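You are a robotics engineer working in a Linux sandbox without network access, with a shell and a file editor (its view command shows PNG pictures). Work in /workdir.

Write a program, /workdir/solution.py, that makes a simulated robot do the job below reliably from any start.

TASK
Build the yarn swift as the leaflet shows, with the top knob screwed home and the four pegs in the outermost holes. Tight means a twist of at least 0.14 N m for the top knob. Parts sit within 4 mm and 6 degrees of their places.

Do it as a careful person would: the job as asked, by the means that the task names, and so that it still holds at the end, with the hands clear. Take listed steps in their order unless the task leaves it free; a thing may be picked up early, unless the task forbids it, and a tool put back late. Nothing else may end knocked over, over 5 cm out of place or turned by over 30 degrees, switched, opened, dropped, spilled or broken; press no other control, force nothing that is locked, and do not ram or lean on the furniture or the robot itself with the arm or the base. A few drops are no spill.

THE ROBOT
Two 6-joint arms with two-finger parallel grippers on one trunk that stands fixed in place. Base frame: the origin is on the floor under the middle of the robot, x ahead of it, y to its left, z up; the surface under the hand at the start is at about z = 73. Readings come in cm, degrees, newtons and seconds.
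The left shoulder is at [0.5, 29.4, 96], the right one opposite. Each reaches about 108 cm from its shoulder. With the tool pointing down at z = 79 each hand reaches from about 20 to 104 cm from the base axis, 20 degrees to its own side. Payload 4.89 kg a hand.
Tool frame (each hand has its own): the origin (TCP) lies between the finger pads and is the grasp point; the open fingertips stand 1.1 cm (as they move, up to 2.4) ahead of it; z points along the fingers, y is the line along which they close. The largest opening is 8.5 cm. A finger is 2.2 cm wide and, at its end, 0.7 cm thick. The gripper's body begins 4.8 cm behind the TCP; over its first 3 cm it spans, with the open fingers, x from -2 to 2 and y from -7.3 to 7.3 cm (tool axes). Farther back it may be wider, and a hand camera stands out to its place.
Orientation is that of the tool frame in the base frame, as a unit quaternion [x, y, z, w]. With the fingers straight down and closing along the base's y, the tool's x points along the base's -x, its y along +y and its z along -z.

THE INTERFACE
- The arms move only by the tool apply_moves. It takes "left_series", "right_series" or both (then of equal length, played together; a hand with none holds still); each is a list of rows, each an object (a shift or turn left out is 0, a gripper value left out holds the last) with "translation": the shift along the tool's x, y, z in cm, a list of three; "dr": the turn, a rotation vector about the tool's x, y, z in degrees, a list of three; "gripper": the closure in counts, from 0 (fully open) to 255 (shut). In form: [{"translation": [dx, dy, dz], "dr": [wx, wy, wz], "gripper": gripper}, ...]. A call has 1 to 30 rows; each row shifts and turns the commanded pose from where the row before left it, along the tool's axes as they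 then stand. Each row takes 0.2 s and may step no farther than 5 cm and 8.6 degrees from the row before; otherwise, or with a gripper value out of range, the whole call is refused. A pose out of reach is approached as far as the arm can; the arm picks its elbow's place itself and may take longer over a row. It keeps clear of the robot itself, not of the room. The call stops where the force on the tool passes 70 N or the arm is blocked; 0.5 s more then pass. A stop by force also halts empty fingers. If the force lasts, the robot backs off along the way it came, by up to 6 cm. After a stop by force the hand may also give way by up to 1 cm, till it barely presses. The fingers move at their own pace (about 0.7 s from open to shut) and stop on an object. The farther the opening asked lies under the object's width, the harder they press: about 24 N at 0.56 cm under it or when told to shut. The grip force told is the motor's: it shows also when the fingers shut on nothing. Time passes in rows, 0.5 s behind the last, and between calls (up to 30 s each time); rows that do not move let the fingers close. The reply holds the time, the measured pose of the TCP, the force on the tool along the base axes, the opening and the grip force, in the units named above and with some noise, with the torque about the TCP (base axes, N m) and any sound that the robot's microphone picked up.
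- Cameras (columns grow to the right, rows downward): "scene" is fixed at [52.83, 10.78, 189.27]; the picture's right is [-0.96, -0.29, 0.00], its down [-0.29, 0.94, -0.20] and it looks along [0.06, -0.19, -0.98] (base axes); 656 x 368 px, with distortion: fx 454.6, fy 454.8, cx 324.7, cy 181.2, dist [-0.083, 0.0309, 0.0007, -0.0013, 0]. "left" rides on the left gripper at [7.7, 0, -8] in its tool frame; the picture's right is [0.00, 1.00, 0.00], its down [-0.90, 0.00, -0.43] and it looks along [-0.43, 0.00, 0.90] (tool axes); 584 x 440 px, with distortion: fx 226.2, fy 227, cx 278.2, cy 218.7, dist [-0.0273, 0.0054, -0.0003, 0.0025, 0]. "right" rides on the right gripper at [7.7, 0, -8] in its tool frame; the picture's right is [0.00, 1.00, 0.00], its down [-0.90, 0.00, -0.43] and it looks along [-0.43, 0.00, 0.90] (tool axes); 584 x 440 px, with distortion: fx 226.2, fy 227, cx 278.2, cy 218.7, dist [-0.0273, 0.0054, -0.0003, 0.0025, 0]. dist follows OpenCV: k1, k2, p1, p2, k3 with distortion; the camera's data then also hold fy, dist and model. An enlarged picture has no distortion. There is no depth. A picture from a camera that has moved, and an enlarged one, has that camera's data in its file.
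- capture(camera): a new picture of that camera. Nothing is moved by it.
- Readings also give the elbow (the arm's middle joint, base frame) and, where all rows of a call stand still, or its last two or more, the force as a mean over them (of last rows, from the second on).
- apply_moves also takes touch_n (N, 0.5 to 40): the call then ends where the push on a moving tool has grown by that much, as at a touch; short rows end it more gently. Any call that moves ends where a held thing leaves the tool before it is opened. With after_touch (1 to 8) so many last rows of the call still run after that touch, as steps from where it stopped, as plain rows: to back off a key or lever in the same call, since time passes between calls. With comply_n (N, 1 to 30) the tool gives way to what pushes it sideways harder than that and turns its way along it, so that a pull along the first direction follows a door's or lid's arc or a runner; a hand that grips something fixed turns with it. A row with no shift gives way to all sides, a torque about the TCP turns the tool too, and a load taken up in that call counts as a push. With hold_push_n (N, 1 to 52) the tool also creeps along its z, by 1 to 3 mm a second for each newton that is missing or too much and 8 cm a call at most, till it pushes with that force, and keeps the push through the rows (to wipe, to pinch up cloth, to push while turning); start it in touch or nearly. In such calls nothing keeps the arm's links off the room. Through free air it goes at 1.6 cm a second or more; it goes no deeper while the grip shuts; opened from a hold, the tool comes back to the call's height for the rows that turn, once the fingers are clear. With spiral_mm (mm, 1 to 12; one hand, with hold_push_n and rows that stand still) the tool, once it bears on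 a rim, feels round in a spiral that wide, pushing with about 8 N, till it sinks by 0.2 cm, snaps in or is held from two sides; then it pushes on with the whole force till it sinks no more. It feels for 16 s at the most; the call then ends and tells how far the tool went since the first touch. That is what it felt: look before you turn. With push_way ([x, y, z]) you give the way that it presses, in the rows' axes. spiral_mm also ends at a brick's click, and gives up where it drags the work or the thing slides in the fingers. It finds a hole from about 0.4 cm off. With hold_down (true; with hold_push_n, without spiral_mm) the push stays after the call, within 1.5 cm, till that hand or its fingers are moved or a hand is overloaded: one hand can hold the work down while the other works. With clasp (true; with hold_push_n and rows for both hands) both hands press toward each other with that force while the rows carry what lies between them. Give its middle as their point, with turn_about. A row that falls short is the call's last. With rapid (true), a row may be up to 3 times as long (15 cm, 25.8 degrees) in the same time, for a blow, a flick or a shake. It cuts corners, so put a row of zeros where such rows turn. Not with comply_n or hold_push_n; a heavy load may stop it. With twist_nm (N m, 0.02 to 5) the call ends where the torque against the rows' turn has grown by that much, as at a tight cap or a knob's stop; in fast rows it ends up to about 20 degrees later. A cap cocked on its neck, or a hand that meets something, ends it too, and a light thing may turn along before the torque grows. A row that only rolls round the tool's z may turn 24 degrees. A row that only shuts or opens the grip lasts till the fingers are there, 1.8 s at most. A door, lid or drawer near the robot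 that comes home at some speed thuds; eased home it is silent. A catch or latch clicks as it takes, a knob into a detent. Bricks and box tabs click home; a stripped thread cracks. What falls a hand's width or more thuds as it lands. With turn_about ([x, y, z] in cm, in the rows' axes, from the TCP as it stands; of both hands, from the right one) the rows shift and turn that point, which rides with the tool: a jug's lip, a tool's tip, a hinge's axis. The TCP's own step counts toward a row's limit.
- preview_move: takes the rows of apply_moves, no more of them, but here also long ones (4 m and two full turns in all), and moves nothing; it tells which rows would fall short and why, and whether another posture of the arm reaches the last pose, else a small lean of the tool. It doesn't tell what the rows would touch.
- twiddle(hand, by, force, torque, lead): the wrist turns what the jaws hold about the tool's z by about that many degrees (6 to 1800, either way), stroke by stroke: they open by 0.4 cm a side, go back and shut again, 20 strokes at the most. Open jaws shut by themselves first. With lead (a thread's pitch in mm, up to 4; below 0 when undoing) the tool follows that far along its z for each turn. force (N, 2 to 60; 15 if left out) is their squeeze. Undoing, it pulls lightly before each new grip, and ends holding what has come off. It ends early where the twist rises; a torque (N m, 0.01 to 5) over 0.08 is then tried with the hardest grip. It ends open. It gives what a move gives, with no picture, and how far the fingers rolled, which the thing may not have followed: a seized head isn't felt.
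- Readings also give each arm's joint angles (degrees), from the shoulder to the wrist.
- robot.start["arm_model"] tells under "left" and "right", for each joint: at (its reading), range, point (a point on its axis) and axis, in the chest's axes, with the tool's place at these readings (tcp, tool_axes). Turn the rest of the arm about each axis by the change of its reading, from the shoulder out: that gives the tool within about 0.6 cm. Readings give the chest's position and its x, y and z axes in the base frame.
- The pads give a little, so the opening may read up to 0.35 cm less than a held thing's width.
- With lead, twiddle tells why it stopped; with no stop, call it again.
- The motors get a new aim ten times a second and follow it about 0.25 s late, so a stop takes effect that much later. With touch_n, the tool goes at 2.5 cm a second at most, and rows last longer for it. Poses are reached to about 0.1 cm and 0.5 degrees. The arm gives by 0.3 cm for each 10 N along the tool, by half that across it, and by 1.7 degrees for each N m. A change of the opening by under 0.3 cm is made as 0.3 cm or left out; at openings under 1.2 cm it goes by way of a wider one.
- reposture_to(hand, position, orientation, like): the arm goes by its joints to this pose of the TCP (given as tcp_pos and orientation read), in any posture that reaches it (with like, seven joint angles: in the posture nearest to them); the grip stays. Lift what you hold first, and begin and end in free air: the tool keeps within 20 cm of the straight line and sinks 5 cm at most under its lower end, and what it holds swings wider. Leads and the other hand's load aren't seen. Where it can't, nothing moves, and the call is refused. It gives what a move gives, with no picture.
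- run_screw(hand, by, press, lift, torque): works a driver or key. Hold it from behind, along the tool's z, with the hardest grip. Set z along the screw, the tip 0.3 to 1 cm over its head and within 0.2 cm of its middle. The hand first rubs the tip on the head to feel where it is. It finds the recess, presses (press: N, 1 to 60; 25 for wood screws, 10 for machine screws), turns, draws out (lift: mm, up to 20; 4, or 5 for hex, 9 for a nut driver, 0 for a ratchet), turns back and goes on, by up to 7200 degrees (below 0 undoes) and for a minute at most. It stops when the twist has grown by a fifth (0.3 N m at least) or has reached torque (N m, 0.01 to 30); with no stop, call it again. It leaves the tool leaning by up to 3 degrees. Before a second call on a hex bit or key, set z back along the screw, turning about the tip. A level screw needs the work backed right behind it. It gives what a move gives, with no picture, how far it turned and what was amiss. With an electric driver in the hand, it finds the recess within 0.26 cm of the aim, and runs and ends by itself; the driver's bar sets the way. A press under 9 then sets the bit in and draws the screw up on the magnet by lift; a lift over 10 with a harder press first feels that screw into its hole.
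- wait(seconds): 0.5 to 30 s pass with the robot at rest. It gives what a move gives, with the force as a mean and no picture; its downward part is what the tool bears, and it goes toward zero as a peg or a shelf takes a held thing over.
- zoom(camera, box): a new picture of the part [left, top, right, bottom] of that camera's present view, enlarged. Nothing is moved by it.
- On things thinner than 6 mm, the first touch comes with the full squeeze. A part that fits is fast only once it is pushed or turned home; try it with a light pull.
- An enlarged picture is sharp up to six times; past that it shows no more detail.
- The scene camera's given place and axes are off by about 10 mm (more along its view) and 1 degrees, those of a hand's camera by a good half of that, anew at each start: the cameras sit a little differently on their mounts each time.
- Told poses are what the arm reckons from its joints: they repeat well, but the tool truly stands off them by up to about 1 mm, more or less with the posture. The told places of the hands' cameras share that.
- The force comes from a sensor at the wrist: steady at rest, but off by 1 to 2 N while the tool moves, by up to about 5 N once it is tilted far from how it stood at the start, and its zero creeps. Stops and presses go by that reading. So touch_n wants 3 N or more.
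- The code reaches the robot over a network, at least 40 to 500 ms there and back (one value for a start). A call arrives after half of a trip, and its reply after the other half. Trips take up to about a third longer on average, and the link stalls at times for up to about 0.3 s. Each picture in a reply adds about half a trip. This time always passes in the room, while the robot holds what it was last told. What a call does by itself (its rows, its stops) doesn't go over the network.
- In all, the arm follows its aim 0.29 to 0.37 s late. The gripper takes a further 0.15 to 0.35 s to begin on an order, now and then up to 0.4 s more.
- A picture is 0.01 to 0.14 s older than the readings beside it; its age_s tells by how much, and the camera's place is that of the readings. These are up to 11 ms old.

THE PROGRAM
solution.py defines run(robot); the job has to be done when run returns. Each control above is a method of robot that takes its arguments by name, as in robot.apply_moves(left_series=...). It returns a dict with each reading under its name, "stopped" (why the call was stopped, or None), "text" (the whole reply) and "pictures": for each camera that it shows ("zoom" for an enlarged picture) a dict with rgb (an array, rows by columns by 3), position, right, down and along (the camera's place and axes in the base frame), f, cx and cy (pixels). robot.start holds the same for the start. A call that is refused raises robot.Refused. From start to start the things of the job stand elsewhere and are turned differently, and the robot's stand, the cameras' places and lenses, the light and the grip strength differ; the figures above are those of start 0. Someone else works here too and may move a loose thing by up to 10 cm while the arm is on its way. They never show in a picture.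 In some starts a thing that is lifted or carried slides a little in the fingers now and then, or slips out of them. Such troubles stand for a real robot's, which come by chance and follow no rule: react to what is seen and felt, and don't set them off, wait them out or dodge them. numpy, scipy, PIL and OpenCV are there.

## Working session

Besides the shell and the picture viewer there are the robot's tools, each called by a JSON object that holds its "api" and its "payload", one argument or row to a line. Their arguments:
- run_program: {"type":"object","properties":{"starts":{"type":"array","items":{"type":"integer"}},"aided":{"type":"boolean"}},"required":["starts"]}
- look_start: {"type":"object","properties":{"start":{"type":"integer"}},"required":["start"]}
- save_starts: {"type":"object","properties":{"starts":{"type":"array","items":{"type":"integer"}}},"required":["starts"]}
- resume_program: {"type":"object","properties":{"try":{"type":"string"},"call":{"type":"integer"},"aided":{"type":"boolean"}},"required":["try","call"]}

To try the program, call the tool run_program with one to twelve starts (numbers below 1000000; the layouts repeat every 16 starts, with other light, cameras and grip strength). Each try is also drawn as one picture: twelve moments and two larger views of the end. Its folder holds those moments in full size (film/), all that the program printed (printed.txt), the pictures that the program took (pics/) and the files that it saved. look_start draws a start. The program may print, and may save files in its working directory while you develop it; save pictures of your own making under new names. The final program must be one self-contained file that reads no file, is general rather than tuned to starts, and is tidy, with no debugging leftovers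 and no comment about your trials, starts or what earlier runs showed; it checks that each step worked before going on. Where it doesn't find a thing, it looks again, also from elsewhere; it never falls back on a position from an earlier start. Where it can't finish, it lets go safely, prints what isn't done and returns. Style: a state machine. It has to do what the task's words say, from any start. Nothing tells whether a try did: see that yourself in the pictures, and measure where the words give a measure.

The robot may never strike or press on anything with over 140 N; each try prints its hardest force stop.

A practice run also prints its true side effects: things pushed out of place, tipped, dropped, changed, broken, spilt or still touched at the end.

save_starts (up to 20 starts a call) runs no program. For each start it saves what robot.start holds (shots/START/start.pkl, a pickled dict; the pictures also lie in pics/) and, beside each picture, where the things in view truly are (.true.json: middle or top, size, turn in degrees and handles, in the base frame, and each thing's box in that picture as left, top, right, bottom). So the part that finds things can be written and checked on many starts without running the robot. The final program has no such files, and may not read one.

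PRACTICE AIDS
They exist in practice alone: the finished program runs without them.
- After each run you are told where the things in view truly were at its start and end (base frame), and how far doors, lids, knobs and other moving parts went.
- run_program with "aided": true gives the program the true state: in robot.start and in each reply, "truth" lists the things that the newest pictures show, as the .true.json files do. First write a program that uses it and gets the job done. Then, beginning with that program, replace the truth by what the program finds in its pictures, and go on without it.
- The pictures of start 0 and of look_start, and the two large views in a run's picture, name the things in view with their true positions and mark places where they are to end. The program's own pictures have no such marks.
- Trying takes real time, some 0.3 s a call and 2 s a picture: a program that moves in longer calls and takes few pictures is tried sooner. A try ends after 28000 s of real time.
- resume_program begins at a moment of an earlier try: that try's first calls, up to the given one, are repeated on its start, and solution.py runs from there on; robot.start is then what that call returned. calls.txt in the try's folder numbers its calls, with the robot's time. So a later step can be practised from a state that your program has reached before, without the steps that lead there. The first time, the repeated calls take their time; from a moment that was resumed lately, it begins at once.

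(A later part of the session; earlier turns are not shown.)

```bash
cd /workdir && cat src/f_look.py src/d_hand.py
```

```text
# ---------------------------------------------------------------- looking and handling

SIGHT = unit(np.array([-0.3, 0.0, 0.95]))
KIN = ((FOOT, CROSS), ARMS, (SPACER, KNOB), (WASHER,), (PEG,))


def frame_size(shape):
    """The cm that a picture of a shape has to take in to each side of its middle."""
    return max(shape.radius, shape.height / 2) * 0.9 + 3


class Bench(Room):
    """Finds and measures the parts with the cameras, and takes hold of them."""

    def __init__(self, robot):
        super().__init__(robot)
        self.overview, self.searches = [], 0
        self.random = np.random.default_rng(0)

    def view(self, hand, point, half):
        picture = self.link.zoom(hand.side, hand.box_around(point, half))
        return View(picture, hand.mount, [solid for each in self.hands for solid in each.solids()])

    def tour(self, hand, point, distance, slants):
        """Brings the camera to look at a point from each slant in turn, from different sides."""
        self.make_way(hand)
        yaws, pitches = lattice(np.arange(0, 360, 15), np.arange(-40, 61, 10)).T
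        tools = tool_pose(np.zeros((len(yaws), 3)), yaws, pitches)
        rays = tools[:, :3, :3] @ SIGHT
        tools[:, :3, 3] = point - distance * rays - tools[:, :3, :3] @ CAMERA[:3, 3]
        solids = gripper(hand.opening)
        tools[:, :3, 3] -= rays * (np.maximum(AIR - np.minimum(*[lowest(solid, tools) for solid in solids]), 0)
                                   / -rays[:, 2])[:, None]
        slack = self.slack(hand, tools, hand.opening, self.things(hand.part), self.other(hand).pose)
        costs = self.strain(hand, tools) / 2 + self.random.uniform(0, 0.3, len(tools))
        costs[slack < 2] = np.inf
        sights = point - np.multiply.outer(np.arange(2, 24), rays)
        for shape, pose in self.things() + self.other(hand).solids():
            if shape.distance(apply(inv(pose), point)) > 1:
                costs += 1.5 * (shape.distance(apply(inv(pose), sights)) < 0.5).any(0)
        rolls = hand.posture(tools).roll
        for wanted in slants:
            turning = np.abs(rolls - hand.posture(hand.pose[None]).roll) / 150
            total = costs + turning + ((np.degrees(np.arccos(-rays[:, 2])) - wanted) / 10) ** 2
            order = [index for index in np.argsort(total)[:60] if total[index] < np.inf]
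            for detours, index in [*product([(0,)], order[:20]), *product([(15, 30)], order)]:
                path = self.route(hand, tools[index], detours)
                if path is not None:
                    break
            else:
                raise Setback(f"the {hand.side} camera can't get a view")
            hand.follow(path)
            apart = np.degrees(np.arccos(np.clip(rays @ rays[index], -1, 1)))
            costs += (np.maximum(36 - apart, 0) / 8) ** 2
            yield

    def look(self, hand, point, halves, distance=26, slants=(32, 32)):
        return [self.view(hand, point, half) for _ in self.tour(hand, point, distance, slants) for half in halves]

    def look_at(self, hand, shape, pose):
        half = frame_size(shape)
        return self.look(hand, apply(pose, shape.height / 2 * UP), [half], max(26, 1.4 * half))

    def take_overview(self):
        self.overview += [View(self.link.zoom("scene"))]
        self.overview += [View(self.link.zoom(hand.side), hand.mount) for hand in self.hands]

    def map_room(self):
        """Finds the table, the leaflet on it and the wall behind it in the overview.

        table is what is surely table top; area also takes in the corners that things may hide.
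        """
        green = np.any([view.has("green", CELLS) for view in self.overview], 0).astype(np.uint8)
        green = cv2.morphologyEx(green, cv2.MORPH_OPEN, np.ones((5, 5), np.uint8))
        count, labels, stats, _ = cv2.connectedComponentsWithStats(cv2.dilate(green, np.ones((15, 15), np.uint8)))
        if count < 2:
            raise Setback("the table is not to be seen")
        cells = cv2.findNonZero(green * (labels == 1 + np.argmax(stats[1:, cv2.CC_STAT_AREA])))
        self.table = cv2.fillConvexPoly(0 * green, cv2.convexHull(cells), 1) > 0
        outline = cv2.minAreaRect(cells)
        self.area = cv2.fillConvexPoly(0 * green, cv2.boxPoints(outline).astype(np.int32), 1) > 0
        leaflet = find_leaflet(self.overview, CELLS[::2, ::2][self.table[::2, ::2]])
        back = heading(leaflet) + 90
        back += wrap(-outline[2] - back, 90)
        wall = turn("z", back) @ shift(x=apply(turn("z", -back), CELLS[self.table])[:, 0].max())
        self.fixtures = [(LEAFLET, leaflet), (WALL, wall)]

    def map_bare_table(self, hand):
        """Notes where the table is free of everything but the foot."""
        views = self.look(hand, self.foot.middle, [60], 40, (18, 18))
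        covered = np.all([view.has("red", CELLS, True) | view.has("pale", CELLS, True) for view in views], 0)
        own = FOOT.distance(apply(inv(self.foot.pose), CELLS + UP)) < 1.5
        self.bare = (self.inside(self.table, CELLS) > 2) & (own | ~covered)
        self.bare &= LEAFLET.distance(apply(inv(self.fixtures[0][1]), CELLS + UP)) > 2

    def patches(self, colour):
        """The middles of patches of a colour in the overview that no known part accounts for."""
        cells = CELLS[self.area] + 1.5 * UP
        shown = [cells[view.has(colour, cells)] for view in self.overview]
        cells = np.unique(np.vstack([points[~view.hides(points, self.fixtures[:1])]
                                     for view, points in zip(self.overview, shown)]), axis=0)
        while True:
            for shape, pose in self.things():
                cells = cells[shape.distance(apply(inv(pose), cells)) > 3.5]
            if len(cells) < 3:
                return
            groups = KDTree(cells).query_ball_point(cells, 14)
            middle = cells[max(groups, key=len)].mean(0)
            cells = cells[norm(cells - middle, axis=1) > 16]
            yield middle

    def calibrate(self, hand):
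        """Learns how the hand's camera truly sits from views of one of the two feet."""
        for spot in sorted(list(self.patches("red"))[:5], key=hand.span):
            views = self.look(hand, spot, [24], 38, [18])
            spots = spots_around(spot, 16, 0.8)
            result = best_fit(home_in(shape, guess, views) for shape in (FOOT, CROSS)
                              for guess in likely_poses(shape, views, spots, 3))
            if result.likeness < 0.45:
                continue
            middle, mount = apply(result.pose, UP), hand.mount
            for _ in self.tour(hand, middle, 27, (25, 30, 30, 5, 40)):
                views.append(self.view(hand, apply(result.pose, UP), 14))
                for reach in (1.2, 0.4):
                    result = best_fit(fit(shape, result.pose, views, reach=reach, calibrate=True)
                                      for shape in (FOOT, CROSS))
                    hand.mount = hand.mount @ result.mount
                    views = [view.remounted(result.mount) for view in views]
            if result.quality > 0.55:
                hand.calibrated = True
                return
            hand.mount = mount
        raise Setback(f"the {hand.side} camera could not be calibrated")

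    def places_to_look(self):
        """Where the missing parts were last, where their colours show, and then the whole table."""
        for part in self.missing():
            if part.pose is None and part.last_pose is not None:
                yield part.last_pose[:3, 3] * [1, 1, 0] + (TABLE + 1.5) * UP
        if any(part.last_pose is not None for part in self.missing()):
            for hand in self.hands:
                self.park(hand)
            self.overview = []
            self.take_overview()
        for colour in ("brass", "red", "pale"):
            for spot in self.patches(colour):
                if not any(part.shape.colour == colour for part in self.missing()):
                    break
                yield spot
        sweep = CELLS[::28, ::28][self.area[::28, ::28]] + 1.5 * UP
        yield from (spot for spot in sweep if min(hand.span(spot) for hand in self.hands) < 100)

    def search(self):
        """Looks for the missing parts until all are found or no place is left."""
        self.searches += 1
        if self.foot.pose is None and self.riders(self.foot):
            self.find_swift()
        for spot in self.places_to_look() if self.missing() else ():
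            hand = min(self.hands, key=lambda each: each.span(spot) - 40 * bool(each.part))
            try:
                views = self.look(hand, spot, [25], 38, (20, 30, 30))
                for upset, shape in product((False, True), (FOOT, CROSS, *ARMS, WASHER, PEG, SPACER, KNOB)):
                    if self.missing(shape) and (not upset or self.may_be_upset(shape)):
                        self.find(hand, shape, spot, views, upset)
            except Setback as setback:
                print(f"While searching: {setback}.")
            if not self.missing():
                return

    def may_be_upset(self, shape):
        """Small parts may lie anyhow from the start; long ones only once they have been disturbed."""
        return shape.extent < 5 or self.searches > 1

    def plausible(self, shape, pose):
        """Whether a missing part could rest so: in a free place, on the table or on something."""
        height = lowest(shape, pose) - TABLE
        return (self.missing(shape) and self.vacant(shape, pose) and height > -0.6
                and (height < 2.2 or separation(shape, pose[None], self.things())[0] < 0.5))

    def find(self, hand, shape, spot, views, upset):
        """Takes a close look at whatever resembles a shape in views of the table around a spot."""
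        spots = spots_around(spot, 24, 1.6 * shape.blur, SURFACES + (SWIFT_TOPS if upset else []))
        spots = spots[self.inside(self.area, spots) > -4]
        spots = spots[(self.clearance(spots + max(shape.height / 2, 0.6) * UP) > 0.4)
                      & ((spots[:, 2] <= SURFACES[-1]) | (self.clearance(spots) < 0.4))]
        guesses = likely_poses(shape, views, spots, len(self.missing(shape)) + 5, upset)
        finds = [home_in(shape, guess, views, self.things()) for guess in guesses]
        for rough in sorted(finds, key=lambda each: -each.likeness):
            if rough.likeness > (0.3 if upset and shape.extent > 5 else 0.36) and self.plausible(shape, rough.pose):
                self.identify(hand, rough)

    def identify(self, hand, rough):
        """Tells from close by which part a find is, and how it lies."""
        views, things = self.look_at(hand, rough.shape, rough.pose), self.things()
        kin = next(kin for kin in KIN if rough.shape in kin)
        fits = [home_in(shape, rough.pose, views, things) for shape in kin]
        best = best_fit(fits)
        if self.may_be_upset(rough.shape) and (best.quality < 0.68 or not self.missing(best.shape)):
            if isinstance(rough.shape, Bar):
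                fits += [home_in(rough.shape, guess, views, things)
                         for guess in likely_rolls(rough.shape, best.pose, views)]
            elif rough.shape is not PEG:
                spots = spots_around(apply(rough.pose, rough.shape.height / 2 * UP), 1.6, 0.4,
                                     [*SURFACES, lowest(rough.shape, rough.pose)])
                fits += [home_in(shape, guess, views, things) for shape in kin
                         for guess in likely_poses(shape, views, spots, 6, upset=True, apart=False)]

        def merit(each):
            """Where two likenesses are much the same, a missing part wins, and one that is upright."""
            return each.likeness + 0.04 * bool(self.missing(each.shape)) - 0.02 * (lean(each.pose) > 45)

        best = max(fits, key=merit)
        if min(best.quality, best.likeness) > GOOD and self.plausible(best.shape, best.pose):
            part = self.missing(best.shape)[0]
            part.shape, pose = as_it_lies(best.shape, best.pose)
            self.put(part, pose)

    def refit(self, part, views, reach=0.5):
        """Measures a part again near where it was; it is lost if the last view doesn't bear that out."""
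        shape, things = part.shape, self.things(part)
        guesses, spread = [part.pose], FREE
        if part is self.foot:
            guesses, spread = [levelled(part.pose)], FLAT
        elif part.placed and shape in ARMS:
            seated = frame((*part.pose[:2, 3], part.level_goal()[2, 3]), part.pose[:3, :3])
            guesses, spread = [seated, levelled(seated)], ROCKING
        result = best_fit(fit(shape, guess, views, things, spread, reach) for guess in guesses)
        if result.quality < 0.6:
            nearer = fit(shape, guesses[-1], views, things, spread, 1.5).pose
            result = best_fit([result, fit(shape, nearer, views, things, spread)])
        if min(result.quality, agreement(match for _, match in result.marks[-1:]) + 0.1) < GOOD - 0.05:
            (self.foot if part.placed and shape is not PEG else part).lose()
            raise Setback(f"the {part.name} is not where it was")
        self.put(part, result.pose)
        return result

    def inspect(self, hand, part):
        """Measures a part that should be on the swift, in or above its seat."""
        shape = part.shape
        views = self.look(hand, part.goal()[:3, 3] + shape.height / 2 * UP, (20, 7.5), 27, (40, 40))
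        self.refit(part.base, views)
        last = part.last_pose if part.pose is None else part.pose
        things, seat = self.things(part), spun_like(shape, part.goal(), last)
        result = best_fit(fit(shape, shift(z=height) @ guess, views, things, reach=0.5)
                          for guess in (last, seat) for height in ((0, 0.5, 1.0) if shape is PEG else (0,)))
        if result.quality < 0.6:
            heights, yaws = lattice(np.arange(0, part.entry, 0.25),
                                    np.arange(-90, 90) if isinstance(shape, Bar) else [0]).T
            poses = seat @ level(np.outer(heights, UP), yaws)
            guess = likeliest(shape, np.array([seat, *poses[self.vacant(shape, poses, part)]]), views, 0.15)
            result = best_fit([result, fit(shape, guess, views, things)])
        colour = max(view.has(shape.colour, apply(result.pose, shape.probes)).mean() for view in views)
        if result.quality < GOOD or colour < 0.5 or not self.vacant(shape, result.pose, part):
            part.lose()
            raise Setback(f"the {part.name} is not on the swift")
        part.pose = result.pose

    def find_move(self, bars, views, reach):
        """The shift and turn that bring a pair of crossed bars to where the views show them."""
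        centre = frame(bars[0].pose[:3, 3])
        shifts = frame(spots_around((0, 0), reach, 0.6, [0]))
        moves = np.vstack([shifts @ centre @ spin @ inv(centre) for spin in turn("z", np.arange(-46, 47, 2))])
        for bar in bars:
            probes = apply(moves, apply(bar.pose, bar.shape.probes))
            moves = moves[np.mean([view.has("red", probes).mean(1) for view in views], 0) > 0.4]
        if len(moves) == 0:
            self.foot.lose()
            raise Setback("the swift is not to be seen")
        scores = sum(edge_scores(bar.shape, moves @ bar.pose, view, 0.4) for bar in bars for view in views)
        return moves[np.argmax(scores)]

    def find_swift(self):
        """Finds the begun swift again after it has been shifted or its arms have turned."""
        foot, last = self.foot, self.foot.last_pose
        hand = min(self.hands, key=lambda each: each.span(last[:3, 3]) + 30 * bool(each.part))
        self.put(foot, last)
        views = self.look(hand, last[:3, 3] + 4 * UP, [24], 40, (20, 20))
        feet = [foot] + [part for part in self.parts if part.placed and part.shape is CROSS]
        arms = [part for part in self.parts if part.placed and part.shape in ARMS]
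        if arms:
            self.put(foot, self.find_move(arms, views, 15) @ foot.pose)
            self.refit(arms[0], views)
            found = arms[0].pose
            self.put(foot, self.find_move(feet, views, 0.6) @ foot.pose)
            self.put(arms[0], found)
        else:
            self.put(foot, self.find_move(feet, views, 15) @ foot.pose)
        self.refit(foot, views)

    def refit_hold(self, hand, views):
        """Measures how the held part sits in the fingers, where it may have slid or swung."""
        part, tool = hand.part, hand.pose
        shape, things = part.shape, self.things(part)
        guess = tool @ squared(shape, hand.hold)
        result = fit(shape, guess, views, things, PINCHED, 0.5)
        if result.quality < 0.6:
            x, z, swing = lattice(*[np.arange(-2, 2.1, 0.2)] * 2, np.arange(-30, 31, 2)).T
            pivot = shift(z=fingertip(shape.width) - shape.depth)
            poses = tool @ frame(np.column_stack([x, 0 * x, z])) @ pivot @ turn("y", swing) @ inv(tool @ pivot) @ guess
            scores = sum(edge_scores(shape, poses, view, 0.15) for view in views)
            result = best_fit([result] + [fit(shape, poses[index], views, things, PINCHED, 0.4)
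                                          for index in np.argsort(-scores)[:40:8]])
        if result.quality < GOOD - 0.1:
            raise Setback(f"the {part.name} can't be made out in the fingers")
        hand.hold, part.pose = inv(tool) @ result.pose, result.pose
        return result

    def views_of_work(self, hand):
        """Pictures of the held part where it will meet its base, by the other hand too if it is there."""
        part, other = hand.part, self.other(hand)
        point = part.pose[:3, 3] - 0.8 * UP
        views = [self.view(other, point, 8)] if gap(other.pose, other.rest) > 3 else []
        return views + [self.view(hand, point, half)
                        for half in (17, 6 if isinstance(part.shape, Bar) else 4.5)]

    def take(self, grasp, views):
        """Closes the hand on a part, with a last look just before; the views show where it lay."""
        hand, part, shape = grasp.hand, grasp.part, grasp.part.shape
        self.make_way(hand)
        hand.grip(grasp.opening)
        hover = above(grasp.aim(), 3.5)
        low = min(lowest(solid, hover) for solid in gripper(grasp.opening))
        self.go(hand, shift(z=max(AIR - low, 0)) @ hover)
        if low < AIR and hand.feel(hover, 0.8):
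            part.lose()
            raise Setback(f"something is in the way above the {part.name}")
        hand.settle(hover)
        self.refit(part, [*views, self.view(hand, part.middle, frame_size(shape))])
        tool = grasp.aim()
        hand.settle(above(tool, 3.5))
        touched = hand.feel(tool)
        if touched and gap(hand.pose, tool) > 0.7:
            hand.move(above(tool, 3.5))
            raise Setback(f"the fingers met something at the {part.name}")
        if touched:
            hand.rise(0.2)
        else:
            hand.settle(tool)
        if not hand.close_on(shape):
            raise Setback(f"the fingers missed the {part.name}")
        hand.part, hand.hold = part, squared(shape, inv(hand.pose) @ part.pose)
        hand.track_part()


# ---------------------------------------------------------------- the robot

CAMERA = frame((7.7, 0, -8), np.array([[0, 1, 0], [-0.9022, 0, -0.4313], [-0.4313, 0, 0.9022]]).T)
UPPER_LINK, FORE_LINK, WRIST_OFFSET, WRIST_LINK, TOOL_LINK = 42.5, 39.2, 13.39, 10.0, 24.2
TOOL_BALLS = np.array([(0, 0, -1), (0, 0, -7), (0, 0, -15), (8, 0, -10)], float)
BALL_RADII = np.array([4.0, 7.0, 5.0, 3.0] + [6.0] * 14)
FINGER_PLAY = 1.4


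class Link:
    """The robot and its latest readings."""

    def __init__(self, robot):
        self.robot, self.readings = robot, robot.start

    def call(self, control, **arguments):
        try:
            reply = getattr(self.robot, control)(**arguments)
        except self.robot.Refused as refusal:
            raise Setback(f"{control} was refused: {refusal}") from refusal
        if "left_tcp_pos" in reply:
            self.readings = reply
        return reply

    def zoom(self, camera, box=None):
        height, width = self.robot.start["pictures"][camera]["rgb"].shape[:2]
        return self.call("zoom", camera=camera, box=box or [0, 0, width, height])["pictures"]["zoom"]


@dataclass
class Posture:
    """An arm's swing about its base, elbow bend and tool roll, and the balls that cover it.

    reach is the distance of its wrist from the axis of its base.
    """
    swing: np.ndarray
    bend: np.ndarray
    roll: np.ndarray
    reach: np.ndarray
    balls: np.ndarray

    def possible(self, margin):
        return ((self.bend > 10 + 2 * margin) & (self.bend < 160 - margin)
                & (np.abs(self.roll) < 175 - margin) & (self.reach > 15.5 + margin / 4))


class Hand:
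    """One arm with its gripper and camera; hold is the pose of its part in the tool's frame."""

    def __init__(self, link, side):
        self.link, self.side = link, side
        self.inward = 1 if side == "right" else -1
        self.base = np.array(link.readings["chest position"]) + (6, -42 * self.inward, 0)
        self.rest = tool_pose(self.base + (28, -16 * self.inward, 12), 180)
        self.mount, self.calibrated = frame(), False
        self.part = self.hold = None

    def reading(self, name):
        return np.array(self.link.readings[f"{self.side}_{name}"])

    @property
    def pose(self):
        return frame(self.reading("tcp_pos"), Rotation.from_quat(self.reading("orientation")).as_matrix())

    @property
    def opening(self):
        return round(float(self.reading("grip_width")), 1)

    def span(self, points):
        return norm((points - self.base)[..., :2], axis=-1)

    def posture(self, poses):
        along, across = poses[:, :3, 2], poses[:, :3, 0]
        wrist = poses[:, :3, 3] - TOOL_LINK * along
        aside = np.arcsin(np.minimum(WRIST_OFFSET / self.span(wrist), 1))
        swing = np.radians(bearing(wrist - self.base)) - self.inward * aside
        out = np.column_stack([np.cos(swing), np.sin(swing), 0 * swing])
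        offset = self.inward * WRIST_OFFSET * np.cross(UP, out)
        back = unit(np.cross(np.cross(UP, out), along))
        joint = wrist + WRIST_LINK * back
        reach = joint - offset - self.base
        cosine = ((reach ** 2).sum(1) - UPPER_LINK ** 2 - FORE_LINK ** 2) / (2 * UPPER_LINK * FORE_LINK)
        bend = np.arccos(np.clip(cosine, -1, 1))
        lift = (np.arctan2((reach * out).sum(1), reach[:, 2])
                - np.arctan2(FORE_LINK * np.sin(bend), UPPER_LINK + FORE_LINK * np.cos(bend)))
        elbow = self.base + UPPER_LINK * (np.sin(lift)[:, None] * out + np.cos(lift)[:, None] * UP)
        roll = np.arctan2((np.cross(back, across) * along).sum(1), (back * across).sum(1))
        balls = [apply(poses, TOOL_BALLS), np.stack([wrist, joint, joint - offset / 2], 1),
                 np.linspace(joint - offset, elbow, 6, axis=1),
                 np.linspace(elbow + offset, self.base + offset, 5, axis=1)]
        return Posture(*np.degrees([swing, bend, roll]), self.span(joint), np.concatenate(balls, 1))

    def path(self, start, end, step=4.0, detour=0.0):
        """Poses along a line, turning the way round that the last joint allows."""
        ends = self.posture(np.array([start, end]))
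        angles = tool_angles(start)
        change = tool_angles(end) - angles
        allowed = np.diff(ends.swing - ends.roll)[0]
        change[0] = allowed + wrap(change[0] - allowed)
        length = gap(start, end) + np.pi * detour
        count = int(np.ceil(max(1, length / step, np.abs(change).sum() / 8)))
        share = np.arange(1, count + 1)[:, None] / count
        points = start[:3, 3] + share * (end - start)[:3, 3]
        points += detour * np.sin(np.pi * share) * unit(self.rest[:3, 3] - points) * [1, 1, 0]
        return tool_pose(points, *(angles + share * change).T)

    def rows(self, path):
        steps = inv(np.array([self.pose, *path[:-1]])) @ path
        return [{"translation": step[:3, 3].tolist(),
                 "dr": Rotation.from_matrix(step[:3, :3]).as_rotvec(degrees=True).tolist()}
                for step in steps]

    def play(self, rows, **options):
        """Runs rows and tells whether a touch ended them; any other stop is a setback."""
        for first in range(0, len(rows), 30):
            series = {f"{self.side}_series": rows[first:first + 30]}
            stopped = self.link.call("apply_moves", **series, **options)["stopped"]
            self.track_part()
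            if stopped and not options:
                raise Setback(f"the {self.side} hand was {stopped}")
            if stopped:
                return True
        return False

    def track_part(self):
        """Keeps the held part's pose up to date and notices when it has left the fingers."""
        part = self.part
        if part is None:
            return
        part.pose = self.pose @ self.hold
        if self.opening < part.shape.slim - 0.6:
            self.release()
            part.lose()
            raise Slip(f"the {part.name} slipped out of the fingers")

    def follow(self, path):
        self.play(self.rows(path) + [{}] * 2)

    def move(self, target, step=2.0):
        self.follow(self.path(self.pose, target, step))

    def settle(self, target):
        """Goes to a pose close by and takes up what is left of the error."""
        self.move(target, 1.0)
        for _ in range(3):
            if gap(self.pose, target) > 0.035:
                self.move(target)

    def feel(self, target, step=0.5, force=5.0):
        """Goes slowly toward a pose and tells whether a touch came first."""
        return self.play(self.rows(self.path(self.pose, target, step)), touch_n=force)

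    def rise(self, height, step=2.0):
        self.move(shift(z=height) @ self.pose, step)

    def grip(self, opening):
        self.play([{"gripper": int(np.clip((8.53 - opening) / 0.0335, 0, 255))}, {}, {}])

    def release(self):
        part, self.part = self.part, None
        self.grip(part.shape.width + FINGER_PLAY)

    def let_go(self):
        self.release()
        self.move(above(self.pose, 4.0), 1.0)

    def close_on(self, shape):
        """Shuts the fingers and tells whether they hold the shape; if not, they open again."""
        opening = self.opening
        self.grip(0)
        if shape.slim - 0.5 < self.opening < shape.width + 0.3:
            return True
        self.grip(opening)
        return False

    def solids(self):
        return [(shape, self.pose) for shape in gripper(self.opening)]

    def box_around(self, point, half):
        """The part of the camera's picture that reaches half cm above and below a point."""
        lens = self.link.robot.start["pictures"][self.side]
        size = np.array(lens["rgb"].shape[1::-1])
        local = apply(inv(self.pose @ CAMERA @ self.mount), point)
        scale = lens["f"] / max(local[2], 1.0)
        extent = size * np.clip(2 * half * scale / size[1], 1 / 6, 1)
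        corner = np.clip((lens["cx"], lens["cy"]) + scale * local[:2] - extent / 2, 0, size - extent)
        return [int(value) for value in (*corner, *(corner + extent))]
```

```bash
cd /workdir && cat src/a_head.py src/b_shapes.py
```

```text
"""Builds a yarn swift from its parts, in the order of its leaflet.

Every part is found by fitting the edges of its shape to enlarged pictures, is
measured again in the fingers, and is checked in its place before the next one.
Lengths are in cm, angles in degrees, and poses are 4 x 4 matrices.
"""
from collections import Counter
from contextlib import contextmanager, suppress
from copy import copy
from dataclasses import dataclass, field
from enum import Enum
from functools import cached_property, lru_cache
from itertools import islice, permutations, product

import cv2
import numpy as np
from scipy.spatial import KDTree
from scipy.spatial.transform import Rotation

TABLE = 73.0
UP = np.array([0.0, 0.0, 1.0])


class Setback(Exception):
    """A step went wrong in a way that a new attempt may put right."""


class Slip(Setback):
    """A held part has left the fingers."""


# ---------------------------------------------------------------- geometry

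inv = np.linalg.inv
norm = np.linalg.norm


def unit(v):
    return v / np.maximum(norm(v, axis=-1, keepdims=True), 1e-9)


def wrap(angle, period=360.0):
    return (angle + period / 2) % period - period / 2


def lattice(*axes):
    return np.stack(np.meshgrid(*axes, indexing="ij"), -1).reshape(-1, len(axes)).astype(float)


def frame(position=(0, 0, 0), axes=np.eye(3)):
    """A pose, or a stack of poses from a stack of positions or of axes."""
    stack = np.broadcast_shapes(np.shape(position)[:-1], np.shape(axes)[:-2])
    pose = np.tile(np.eye(4), (*stack, 1, 1))
    pose[..., :3, :3], pose[..., :3, 3] = axes, position
    return pose


def shift(x=0.0, y=0.0, z=0.0):
    return frame((x, y, z))


def turn(axis, angle):
    return frame(axes=Rotation.from_euler(axis, angle, degrees=True).as_matrix())


def apply(pose, points):
    """Points moved by a pose, or by each of a stack of poses."""
    points = np.asarray(points, float)
    offset = pose[..., None, :3, 3] if points.ndim > 1 else pose[..., :3, 3]
    return points @ np.swapaxes(pose[..., :3, :3], -1, -2) + offset


def bearing(vector):
    return np.degrees(np.arctan2(vector[..., 1], vector[..., 0]))


def heading(pose):
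    return bearing(pose[..., :3, 0])


def lean(pose):
    """The angle between a pose's z axis and the vertical."""
    return np.degrees(np.arccos(np.clip(pose[..., 2, 2], -1, 1)))


def level(position, yaw):
    return frame(position) @ turn("z", yaw)


def levelled(pose):
    return level(pose[:3, 3], heading(pose))


def gap(a, b):
    return norm(a[:3, 3] - b[:3, 3])


def tool_pose(position, yaw, pitch=0.0, roll=0.0):
    """Fingers down, camera side toward yaw; pitch swings the fingertips to that side."""
    angles = np.stack(np.broadcast_arrays(yaw, 180 + roll, pitch), -1)
    return frame(position, Rotation.from_euler("ZXY", angles, degrees=True).as_matrix())


def above(tool, height):
    """A tool pose drawn up in the plane of its pads, or one for each of several heights."""
    closing = tool[:3, 1]
    return frame(np.multiply.outer(height, unit(UP - closing[2] * closing))) @ tool


def tool_angles(pose):
    flipped = Rotation.from_matrix(pose[:3, :3] * [1, -1, -1])
    yaw, roll, pitch = flipped.as_euler("ZXY", degrees=True)
    return np.array([yaw, -pitch, roll])


# ---------------------------------------------------------------- shapes

CONVEX, CONCAVE, ROUNDED = range(3)


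class Edges:
    """Points on a shape's edges, each with its direction and its two faces' normals."""

    def __init__(self, rows):
        self.point, self.way, self.face_a, self.face_b, self.kind = map(np.array, zip(*rows))

    def facing(self, eyes):
        """Which points show as an edge from each eye, given in the shape's frame."""
        a, b = (eyes @ face.T > (face * self.point).sum(1) for face in (self.face_a, self.face_b))
        return np.where(self.kind == ROUNDED, a ^ b, np.where(self.kind == CONVEX, a | b, a & b))


def line(start, end, face_a, face_b, kind, step):
    start, end = np.array(start, float), np.array(end, float)
    count = int(np.ceil(norm(end - start) / step))
    return [(start + (end - start) * (k + 0.5) / count, unit(end - start), face_a, face_b, kind)
            for k in range(count)]


def ring(centre, radius, face_a, face_b, kind, step):
    """A level circle; its faces' normals are given as (outward, upward)."""
    rows = []
    for angle in np.linspace(0, 2 * np.pi, int(max(8, 2 * np.pi * radius / step)), endpoint=False):
        out = np.array([np.cos(angle), np.sin(angle), 0.0])
        rows.append((centre + radius * out, np.cross(UP, out),
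                     face_a[0] * out + face_a[1] * UP, face_b[0] * out + face_b[1] * UP, kind))
    return rows


def corners(profile):
    """A counter-clockwise outline as (corner, next, normal before, normal after, kind)."""
    profile = np.array(profile, float)
    ways = unit(np.roll(profile, -1, 0) - profile)
    normals = ways[:, ::-1] * [1, -1]
    for k, corner in enumerate(profile):
        kind = CONVEX if ways[k] @ normals[k - 1] < 0 else CONCAVE
        yield corner, profile[(k + 1) % len(profile)], normals[k - 1], normals[k], kind


def box_distance(points, centre, half):
    x, y, z = (np.abs(points[..., k] - centre[k]) - half[k] for k in range(3))
    outside = np.sqrt(np.maximum(x, 0) ** 2 + np.maximum(y, 0) ** 2 + np.maximum(z, 0) ** 2)
    return outside + np.minimum(np.maximum(x, np.maximum(y, z)), 0)


class Shape:
    """A thing's form. A part's origin is the middle of its underside, as it lies in the swift.

    distance(points) is roughly the distance from it, below zero inside it, and
    hull holds points on it that stand for it when it is tested against others,
    which are to keep its berth. probes are points that show in its colour, step
    spaces its edge points, and blur is the slack with which it is first sought.
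    The fingers take it at the height waist, with their tips depth beyond that,
    and find it between slim and width wide. telling(points) picks out the edge
    points that tell it from things like it.
    """

    berth, quarters, roll = 0.0, 0, np.eye(4)

    @cached_property
    def upright(self):
        return self

    @cached_property
    def fine(self):
        return Edges(self.edge_rows(self.step))

    @cached_property
    def coarse(self):
        return Edges(self.edge_rows(3 * self.step))

    @cached_property
    def extent(self):
        return norm(self.hull, axis=1).max()


class Lathe(Shape):
    """A turned part, given by its (radius, height) outline; soft corners show no line.

    Where its waist can't be got at, it may be taken at one of the heights on its shaft.
    """

    blur = 0.25

    def __init__(self, colour, profile, grip=(0, 0), shaft=(), soft=(), step=0.12):
        self.colour, self.profile, self.soft, self.step = colour, profile, soft, step
        self.waist, self.depth = grip
        self.waists = np.array([self.waist, *shaft])
        self.radius, self.height = np.max(profile, 0)
        self.wall = np.array(profile[1:-1] if profile[0][0] == 0 else profile[1:-2], float)
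        self.width = 2 * self.radius
        self.slim = 2 * np.interp(self.waists, self.wall[:, 1], self.wall[:, 0]).min()
        self.hull = self.rings(np.union1d(self.wall[:, 1], np.arange(0, self.height)), 1.0, 8)
        self.probes = self.rings(self.height * np.array([0.3, 0.6, 0.9]), 0.6, 3)

    def rings(self, heights, share, count):
        radii = share * np.interp(heights, self.wall[:, 1], self.wall[:, 0])
        return np.array([(r * np.cos(a), r * np.sin(a), z) for r, z in zip(radii, heights)
                         for a in np.linspace(0, 2 * np.pi, count, endpoint=False)])

    def edge_rows(self, step):
        rows = []
        sector = np.pi / int(np.clip(3.0 / step, 10, 24))
        for k, (corner, following, before, after, kind) in enumerate(corners(self.profile)):
            if corner[0] > 0:
                kind = ROUNDED if k in self.soft else kind
                rows += ring(corner[1] * UP, corner[0], before, after, kind, step)
            if after[0] > 0.3:
                for angle in np.arange(0, 2 * np.pi - sector / 2, sector):
                    out, left, right = (np.array([np.cos(a), np.sin(a), 0.0]) for a in
                                        (angle, angle - sector / 2, angle + sector / 2))
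                    rows += line(corner[0] * out + corner[1] * UP,
                                 following[0] * out + following[1] * UP,
                                 after[0] * left + after[1] * UP,
                                 after[0] * right + after[1] * UP, ROUNDED, step)
        return rows

    def telling(self, points):
        return np.abs(points[:, 2] - self.height / 2) > self.height / 2 - 1.7

    def distance(self, points):
        radius, z = np.hypot(points[..., 0], points[..., 1]), points[..., 2]
        outside = radius - np.interp(z, self.wall[:, 1], self.wall[:, 0])
        return np.maximum(outside, np.abs(z - self.height / 2) - self.height / 2)


class Bar(Shape):
    """A bar along x with holes and a lap notch in its top (notch = 1) or underside (-1)."""

    colour, step, blur, depth = "red", 0.3, 0.5, 1.1

    def __init__(self, size, notch, holes=(), post=None):
        self.notch, self.holes, self.post = notch, holes, post
        self.length, self.width, self.height = size
        self.radius, self.waist, self.slim = self.length / 2, self.height - 0.5, self.width
        self.hull = lattice(np.linspace(-self.radius, self.radius, int(self.length / 1.5)),
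                            (-self.width / 2, self.width / 2), (0, self.height))
        if post:
            self.hull = np.vstack([self.hull, post.hull[::4]])
        self.probes = lattice(np.linspace(-0.85, 0.85, 12) * self.radius, [0], [self.height / 2])

    def edge_rows(self, step):
        end, side, top = self.radius, self.width / 2, self.height
        wall = [(side + NOTCH_PLAY + NOTCH_BEVEL, top), (side + NOTCH_PLAY, top - NOTCH_BEVEL),
                (side + NOTCH_PLAY, top / 2)]
        outline = [(-end, 0), (end, 0), (end, top), *wall, *[(-x, z) for x, z in wall[::-1]],
                   (-end, top)]
        if self.notch < 0:
            outline = [(x, top - z) for x, z in outline[::-1]]
        rows = []
        for (x, z), (x2, z2), before, after, kind in corners(outline):
            before, after = (np.array([n[0], 0, n[1]]) for n in (before, after))
            rows += line((x, -side, z), (x, side, z), before, after, kind, step * 0.6)
            for y in (-side, side):
                rows += line((x, y, z), (x2, y, z2), after, np.array([0, y / side, 0]), CONVEX, step)
        for x, radius in self.holes:
            upper = top / 2 if x == 0 and self.notch > 0 else top
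            lower = top / 2 if x == 0 and self.notch < 0 else 0
            rows += ring(np.array([x, 0, upper]), radius, (0, 1), (0, 1), CONVEX, step / 3)
            rows += ring(np.array([x, 0, lower]), radius, (0, -1), (0, -1), CONVEX, step / 3)
        return rows + (self.post.edge_rows(step / 2) if self.post else [])

    def telling(self, points):
        return np.abs(points[:, 0]) < 2.6

    def distance(self, points):
        half = np.array([self.length, self.width, self.height]) / 2
        notch = box_distance(points, (1 + self.notch) * half * UP,
                             (half[1] + NOTCH_BEVEL, 2 * half[1], half[2]))
        distance = np.maximum(box_distance(points, half * UP, half), -notch)
        return np.minimum(distance, self.post.distance(points)) if self.post else distance


class Rolled(Bar):
    """A bar that has been rolled about its length by quarter turns, reckoned as it then lies."""

    def __init__(self, upright, quarters):
        sides = (upright.height, upright.width) if quarters % 2 else (upright.width, upright.height)
        super().__init__((upright.length, *sides), upright.notch)
        self.upright, self.quarters = upright, quarters
        self.roll = shift(z=self.height / 2) @ turn("x", 90 * quarters) @ shift(z=-upright.height / 2)

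    def edge_rows(self, step):
        return [(apply(self.roll, point), *(np.array(vectors) @ self.roll[:3, :3].T), kind)
                for point, *vectors, kind in self.upright.edge_rows(step)]

    def distance(self, points):
        return self.upright.distance(apply(inv(self.roll), points))


@lru_cache
def rolled(bar, quarters):
    return Rolled(bar, quarters) if quarters else bar


def as_it_lies(shape, pose):
    """The form and pose of a thing; a bar is reckoned from the side that is uppermost."""
    forms = [rolled(shape, quarters) for quarters in range(4 if isinstance(shape, Bar) else 1)]
    return min(((form, pose @ inv(form.roll)) for form in forms), key=lambda each: lean(each[1]))


class Boxes(Shape):
    """Boxes, each (x from, x to, y from, y to, z from, z to), and their mirror images in y."""

    def __init__(self, boxes, spacing=2.5, berth=0.0):
        self.berth = berth
        spans = np.array(boxes, float).reshape(-1, 3, 2)
        self.centres, self.halves = spans.mean(2), np.ptp(spans, axis=2) / 2
        points = np.vstack([lattice(*[np.linspace(low, high, int((high - low) / spacing) + 2)
                                      for low, high in box]) for box in spans])
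        self.hull = np.unique(np.vstack([points, points * [1, -1, 1]]), axis=0)

    def distance(self, points):
        folded = points.copy()
        folded[..., 1] = np.abs(folded[..., 1])
        return np.min([box_distance(folded, *box) for box in zip(self.centres, self.halves)], 0)


class Leaflet(Shape):
    """A sheet that leans back toward y on its stand; the origin is the middle of its lower edge."""

    step, berth = 0.8, 3.0
    radius, height, run, stand = 21.0, 26.5, 13.5, 19.5

    def __init__(self):
        self.rise = np.array([0, self.run, self.height])
        self.face = unit(np.array([0, -self.height, self.run]))
        self.hull = self.sheet(np.linspace(-1, 1, 22), np.linspace(0, 1, 12))
        self.margin = self.sheet(np.linspace(-0.95, 0.95, 9), [0.04])
        self.print = self.sheet(np.linspace(-0.9, 0.9, 10), (0.15, 0.3, 0.45, 0.6))
        self.surround = np.vstack([lattice(np.linspace(-20, 20, 7), [-1.5], [0]),
                                   lattice((-23, 23), (1, 4), [0])])

    def sheet(self, across, up):
        return np.array([(x * self.radius, 0, 0) + t * self.rise for x, t in product(across, up)])

    def edge_rows(self, step):
        outline = self.sheet((-1, 1), (0, 1))[[0, 1, 3, 2]]
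        return [row for start, end in zip(outline, np.roll(outline, 1, 0))
                for row in line(start, end, self.face, self.face, CONVEX, step)]

    def distance(self, points):
        half = np.array([self.radius, self.stand / 2, self.height / 2])
        return np.maximum(box_distance(points, half * [0, 1, 1], half), points @ self.face)


NOTCH_PLAY, NOTCH_BEVEL = 0.04, 0.155
AXLE_TOP, PEG_CIRCLE, TENON = 7.6, 19.5, 1.6
AXLE = Lathe("steel", [(0, 1.1), (0.4, 1.1), (0.4, 6.6), (0.3, 6.7), (0.3, 7.5), (0.22, AXLE_TOP),
                       (0, AXLE_TOP)], soft=(1, 3, 4))
ARM_HOLES = [(0, 0.45)] + [(s * x, 0.54) for s in (-1, 1) for x in (12.5, 16.0, PEG_CIRCLE)]
FOOT = Bar((25, 4, 2.2), notch=1, post=AXLE)
CROSS = Bar((25, 4, 2.2), notch=-1, holes=[(0, 0.45)])
LOWER_ARM = Bar((42, 3, 1.8), notch=1, holes=ARM_HOLES)
UPPER_ARM = Bar((42, 3, 1.8), notch=-1, holes=ARM_HOLES)
ARMS = (LOWER_ARM, UPPER_ARM)
SPACER = Lathe("pale", [(0.45, 0), (1.7, 0), (1.7, 2.2), (0.57, 2.2), (0.45, 2.1)], (1.4, 0.9))
WASHER = Lathe("brass", [(0.43, 0), (1.57, 0), (1.57, 0.4), (0.55, 0.4), (0.43, 0.3)], (0.2, 0.32))
KNOB = Lathe("pale", [(0, 0), (1.5, 0), (1.5, 1.0), (1.8, 1.4), (1.8, 2.4), (1.3, 2.9), (0, 2.9)],
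             (1.9, 0.9))
PEG = Lathe("pale", [(0, 0), (0.5, 0), (0.5, TENON), (0.75, TENON + 0.01), (0.75, 10.29), (1.0, 10.3),
                     (1.0, 10.9), (0.6, 11.5), (0, 11.5)], (10.6, 1.6), (6.0, 3.5), (6,), 0.16)
COLLAR = Lathe("pale", [(0, 0), (1.05, 0), (1.05, TENON), (0, TENON)])
SWEEP = Lathe(None, [(0, 4), (7.5, 4), (7.5, 9), (10.5, 10), (10.5, 18), (0, 18)])
LEAFLET = Leaflet()
WALL = Boxes([(0, 40, 0, 300, -100, 200)], spacing=1000, berth=3.0)


def fingertip(opening):
    """How far the fingertips stand ahead of the TCP."""
    return np.sqrt(5.7 ** 2 - (opening / 2 - 0.5) ** 2) - 3.27


@lru_cache
def gripper(opening):
    """The fingers, and the rest of the gripper with its camera, in the tool's frame."""
    side, tip = opening / 2, fingertip(opening)
    fingers = Boxes([(-1.1, 1.1, side, side + 0.7, tip - 3.75, tip),
                     (-0.75, 0.75, side, side + 1.3, tip - 3.75, tip - 0.6)], spacing=1.2)
    body = Boxes([(-1.6, 1.6, side + 0.1, side + 3.2, tip - 5.6, tip - 3.75),
                  (-1.9, 1.9, side, max(side + 3.2, 6.7), -9.5, tip - 5.6),
                  (-1.9, 1.9, 0, 4, -10, -4.8), (-3.8, 3.8, 0, 3.8, -20, -10),
                  (-5.9, -3, 0, 2, -12.2, -8.3), (6, 10, 0, 1.6, -12, -8.3)])
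    return fingers, body


def separation(shape, poses, things):
    """For each of a shape's poses, its least distance from the things, up to a few cm."""
    least = np.full(len(poses), 5.0)
    for other, pose in things:
        local = inv(pose) @ poses
        near = other.distance(local[:, :3, 3]) < shape.extent + other.berth + 5
        if near.any():
            distance = np.minimum(other.distance(apply(local[near], shape.hull)).min(1),
                                  shape.distance(apply(inv(local[near]), other.hull)).min(1))
            least[near] = np.minimum(least[near], distance - other.berth)
    return least


def lowest(shape, poses):
    return apply(poses, shape.hull)[..., 2].min(-1)
```

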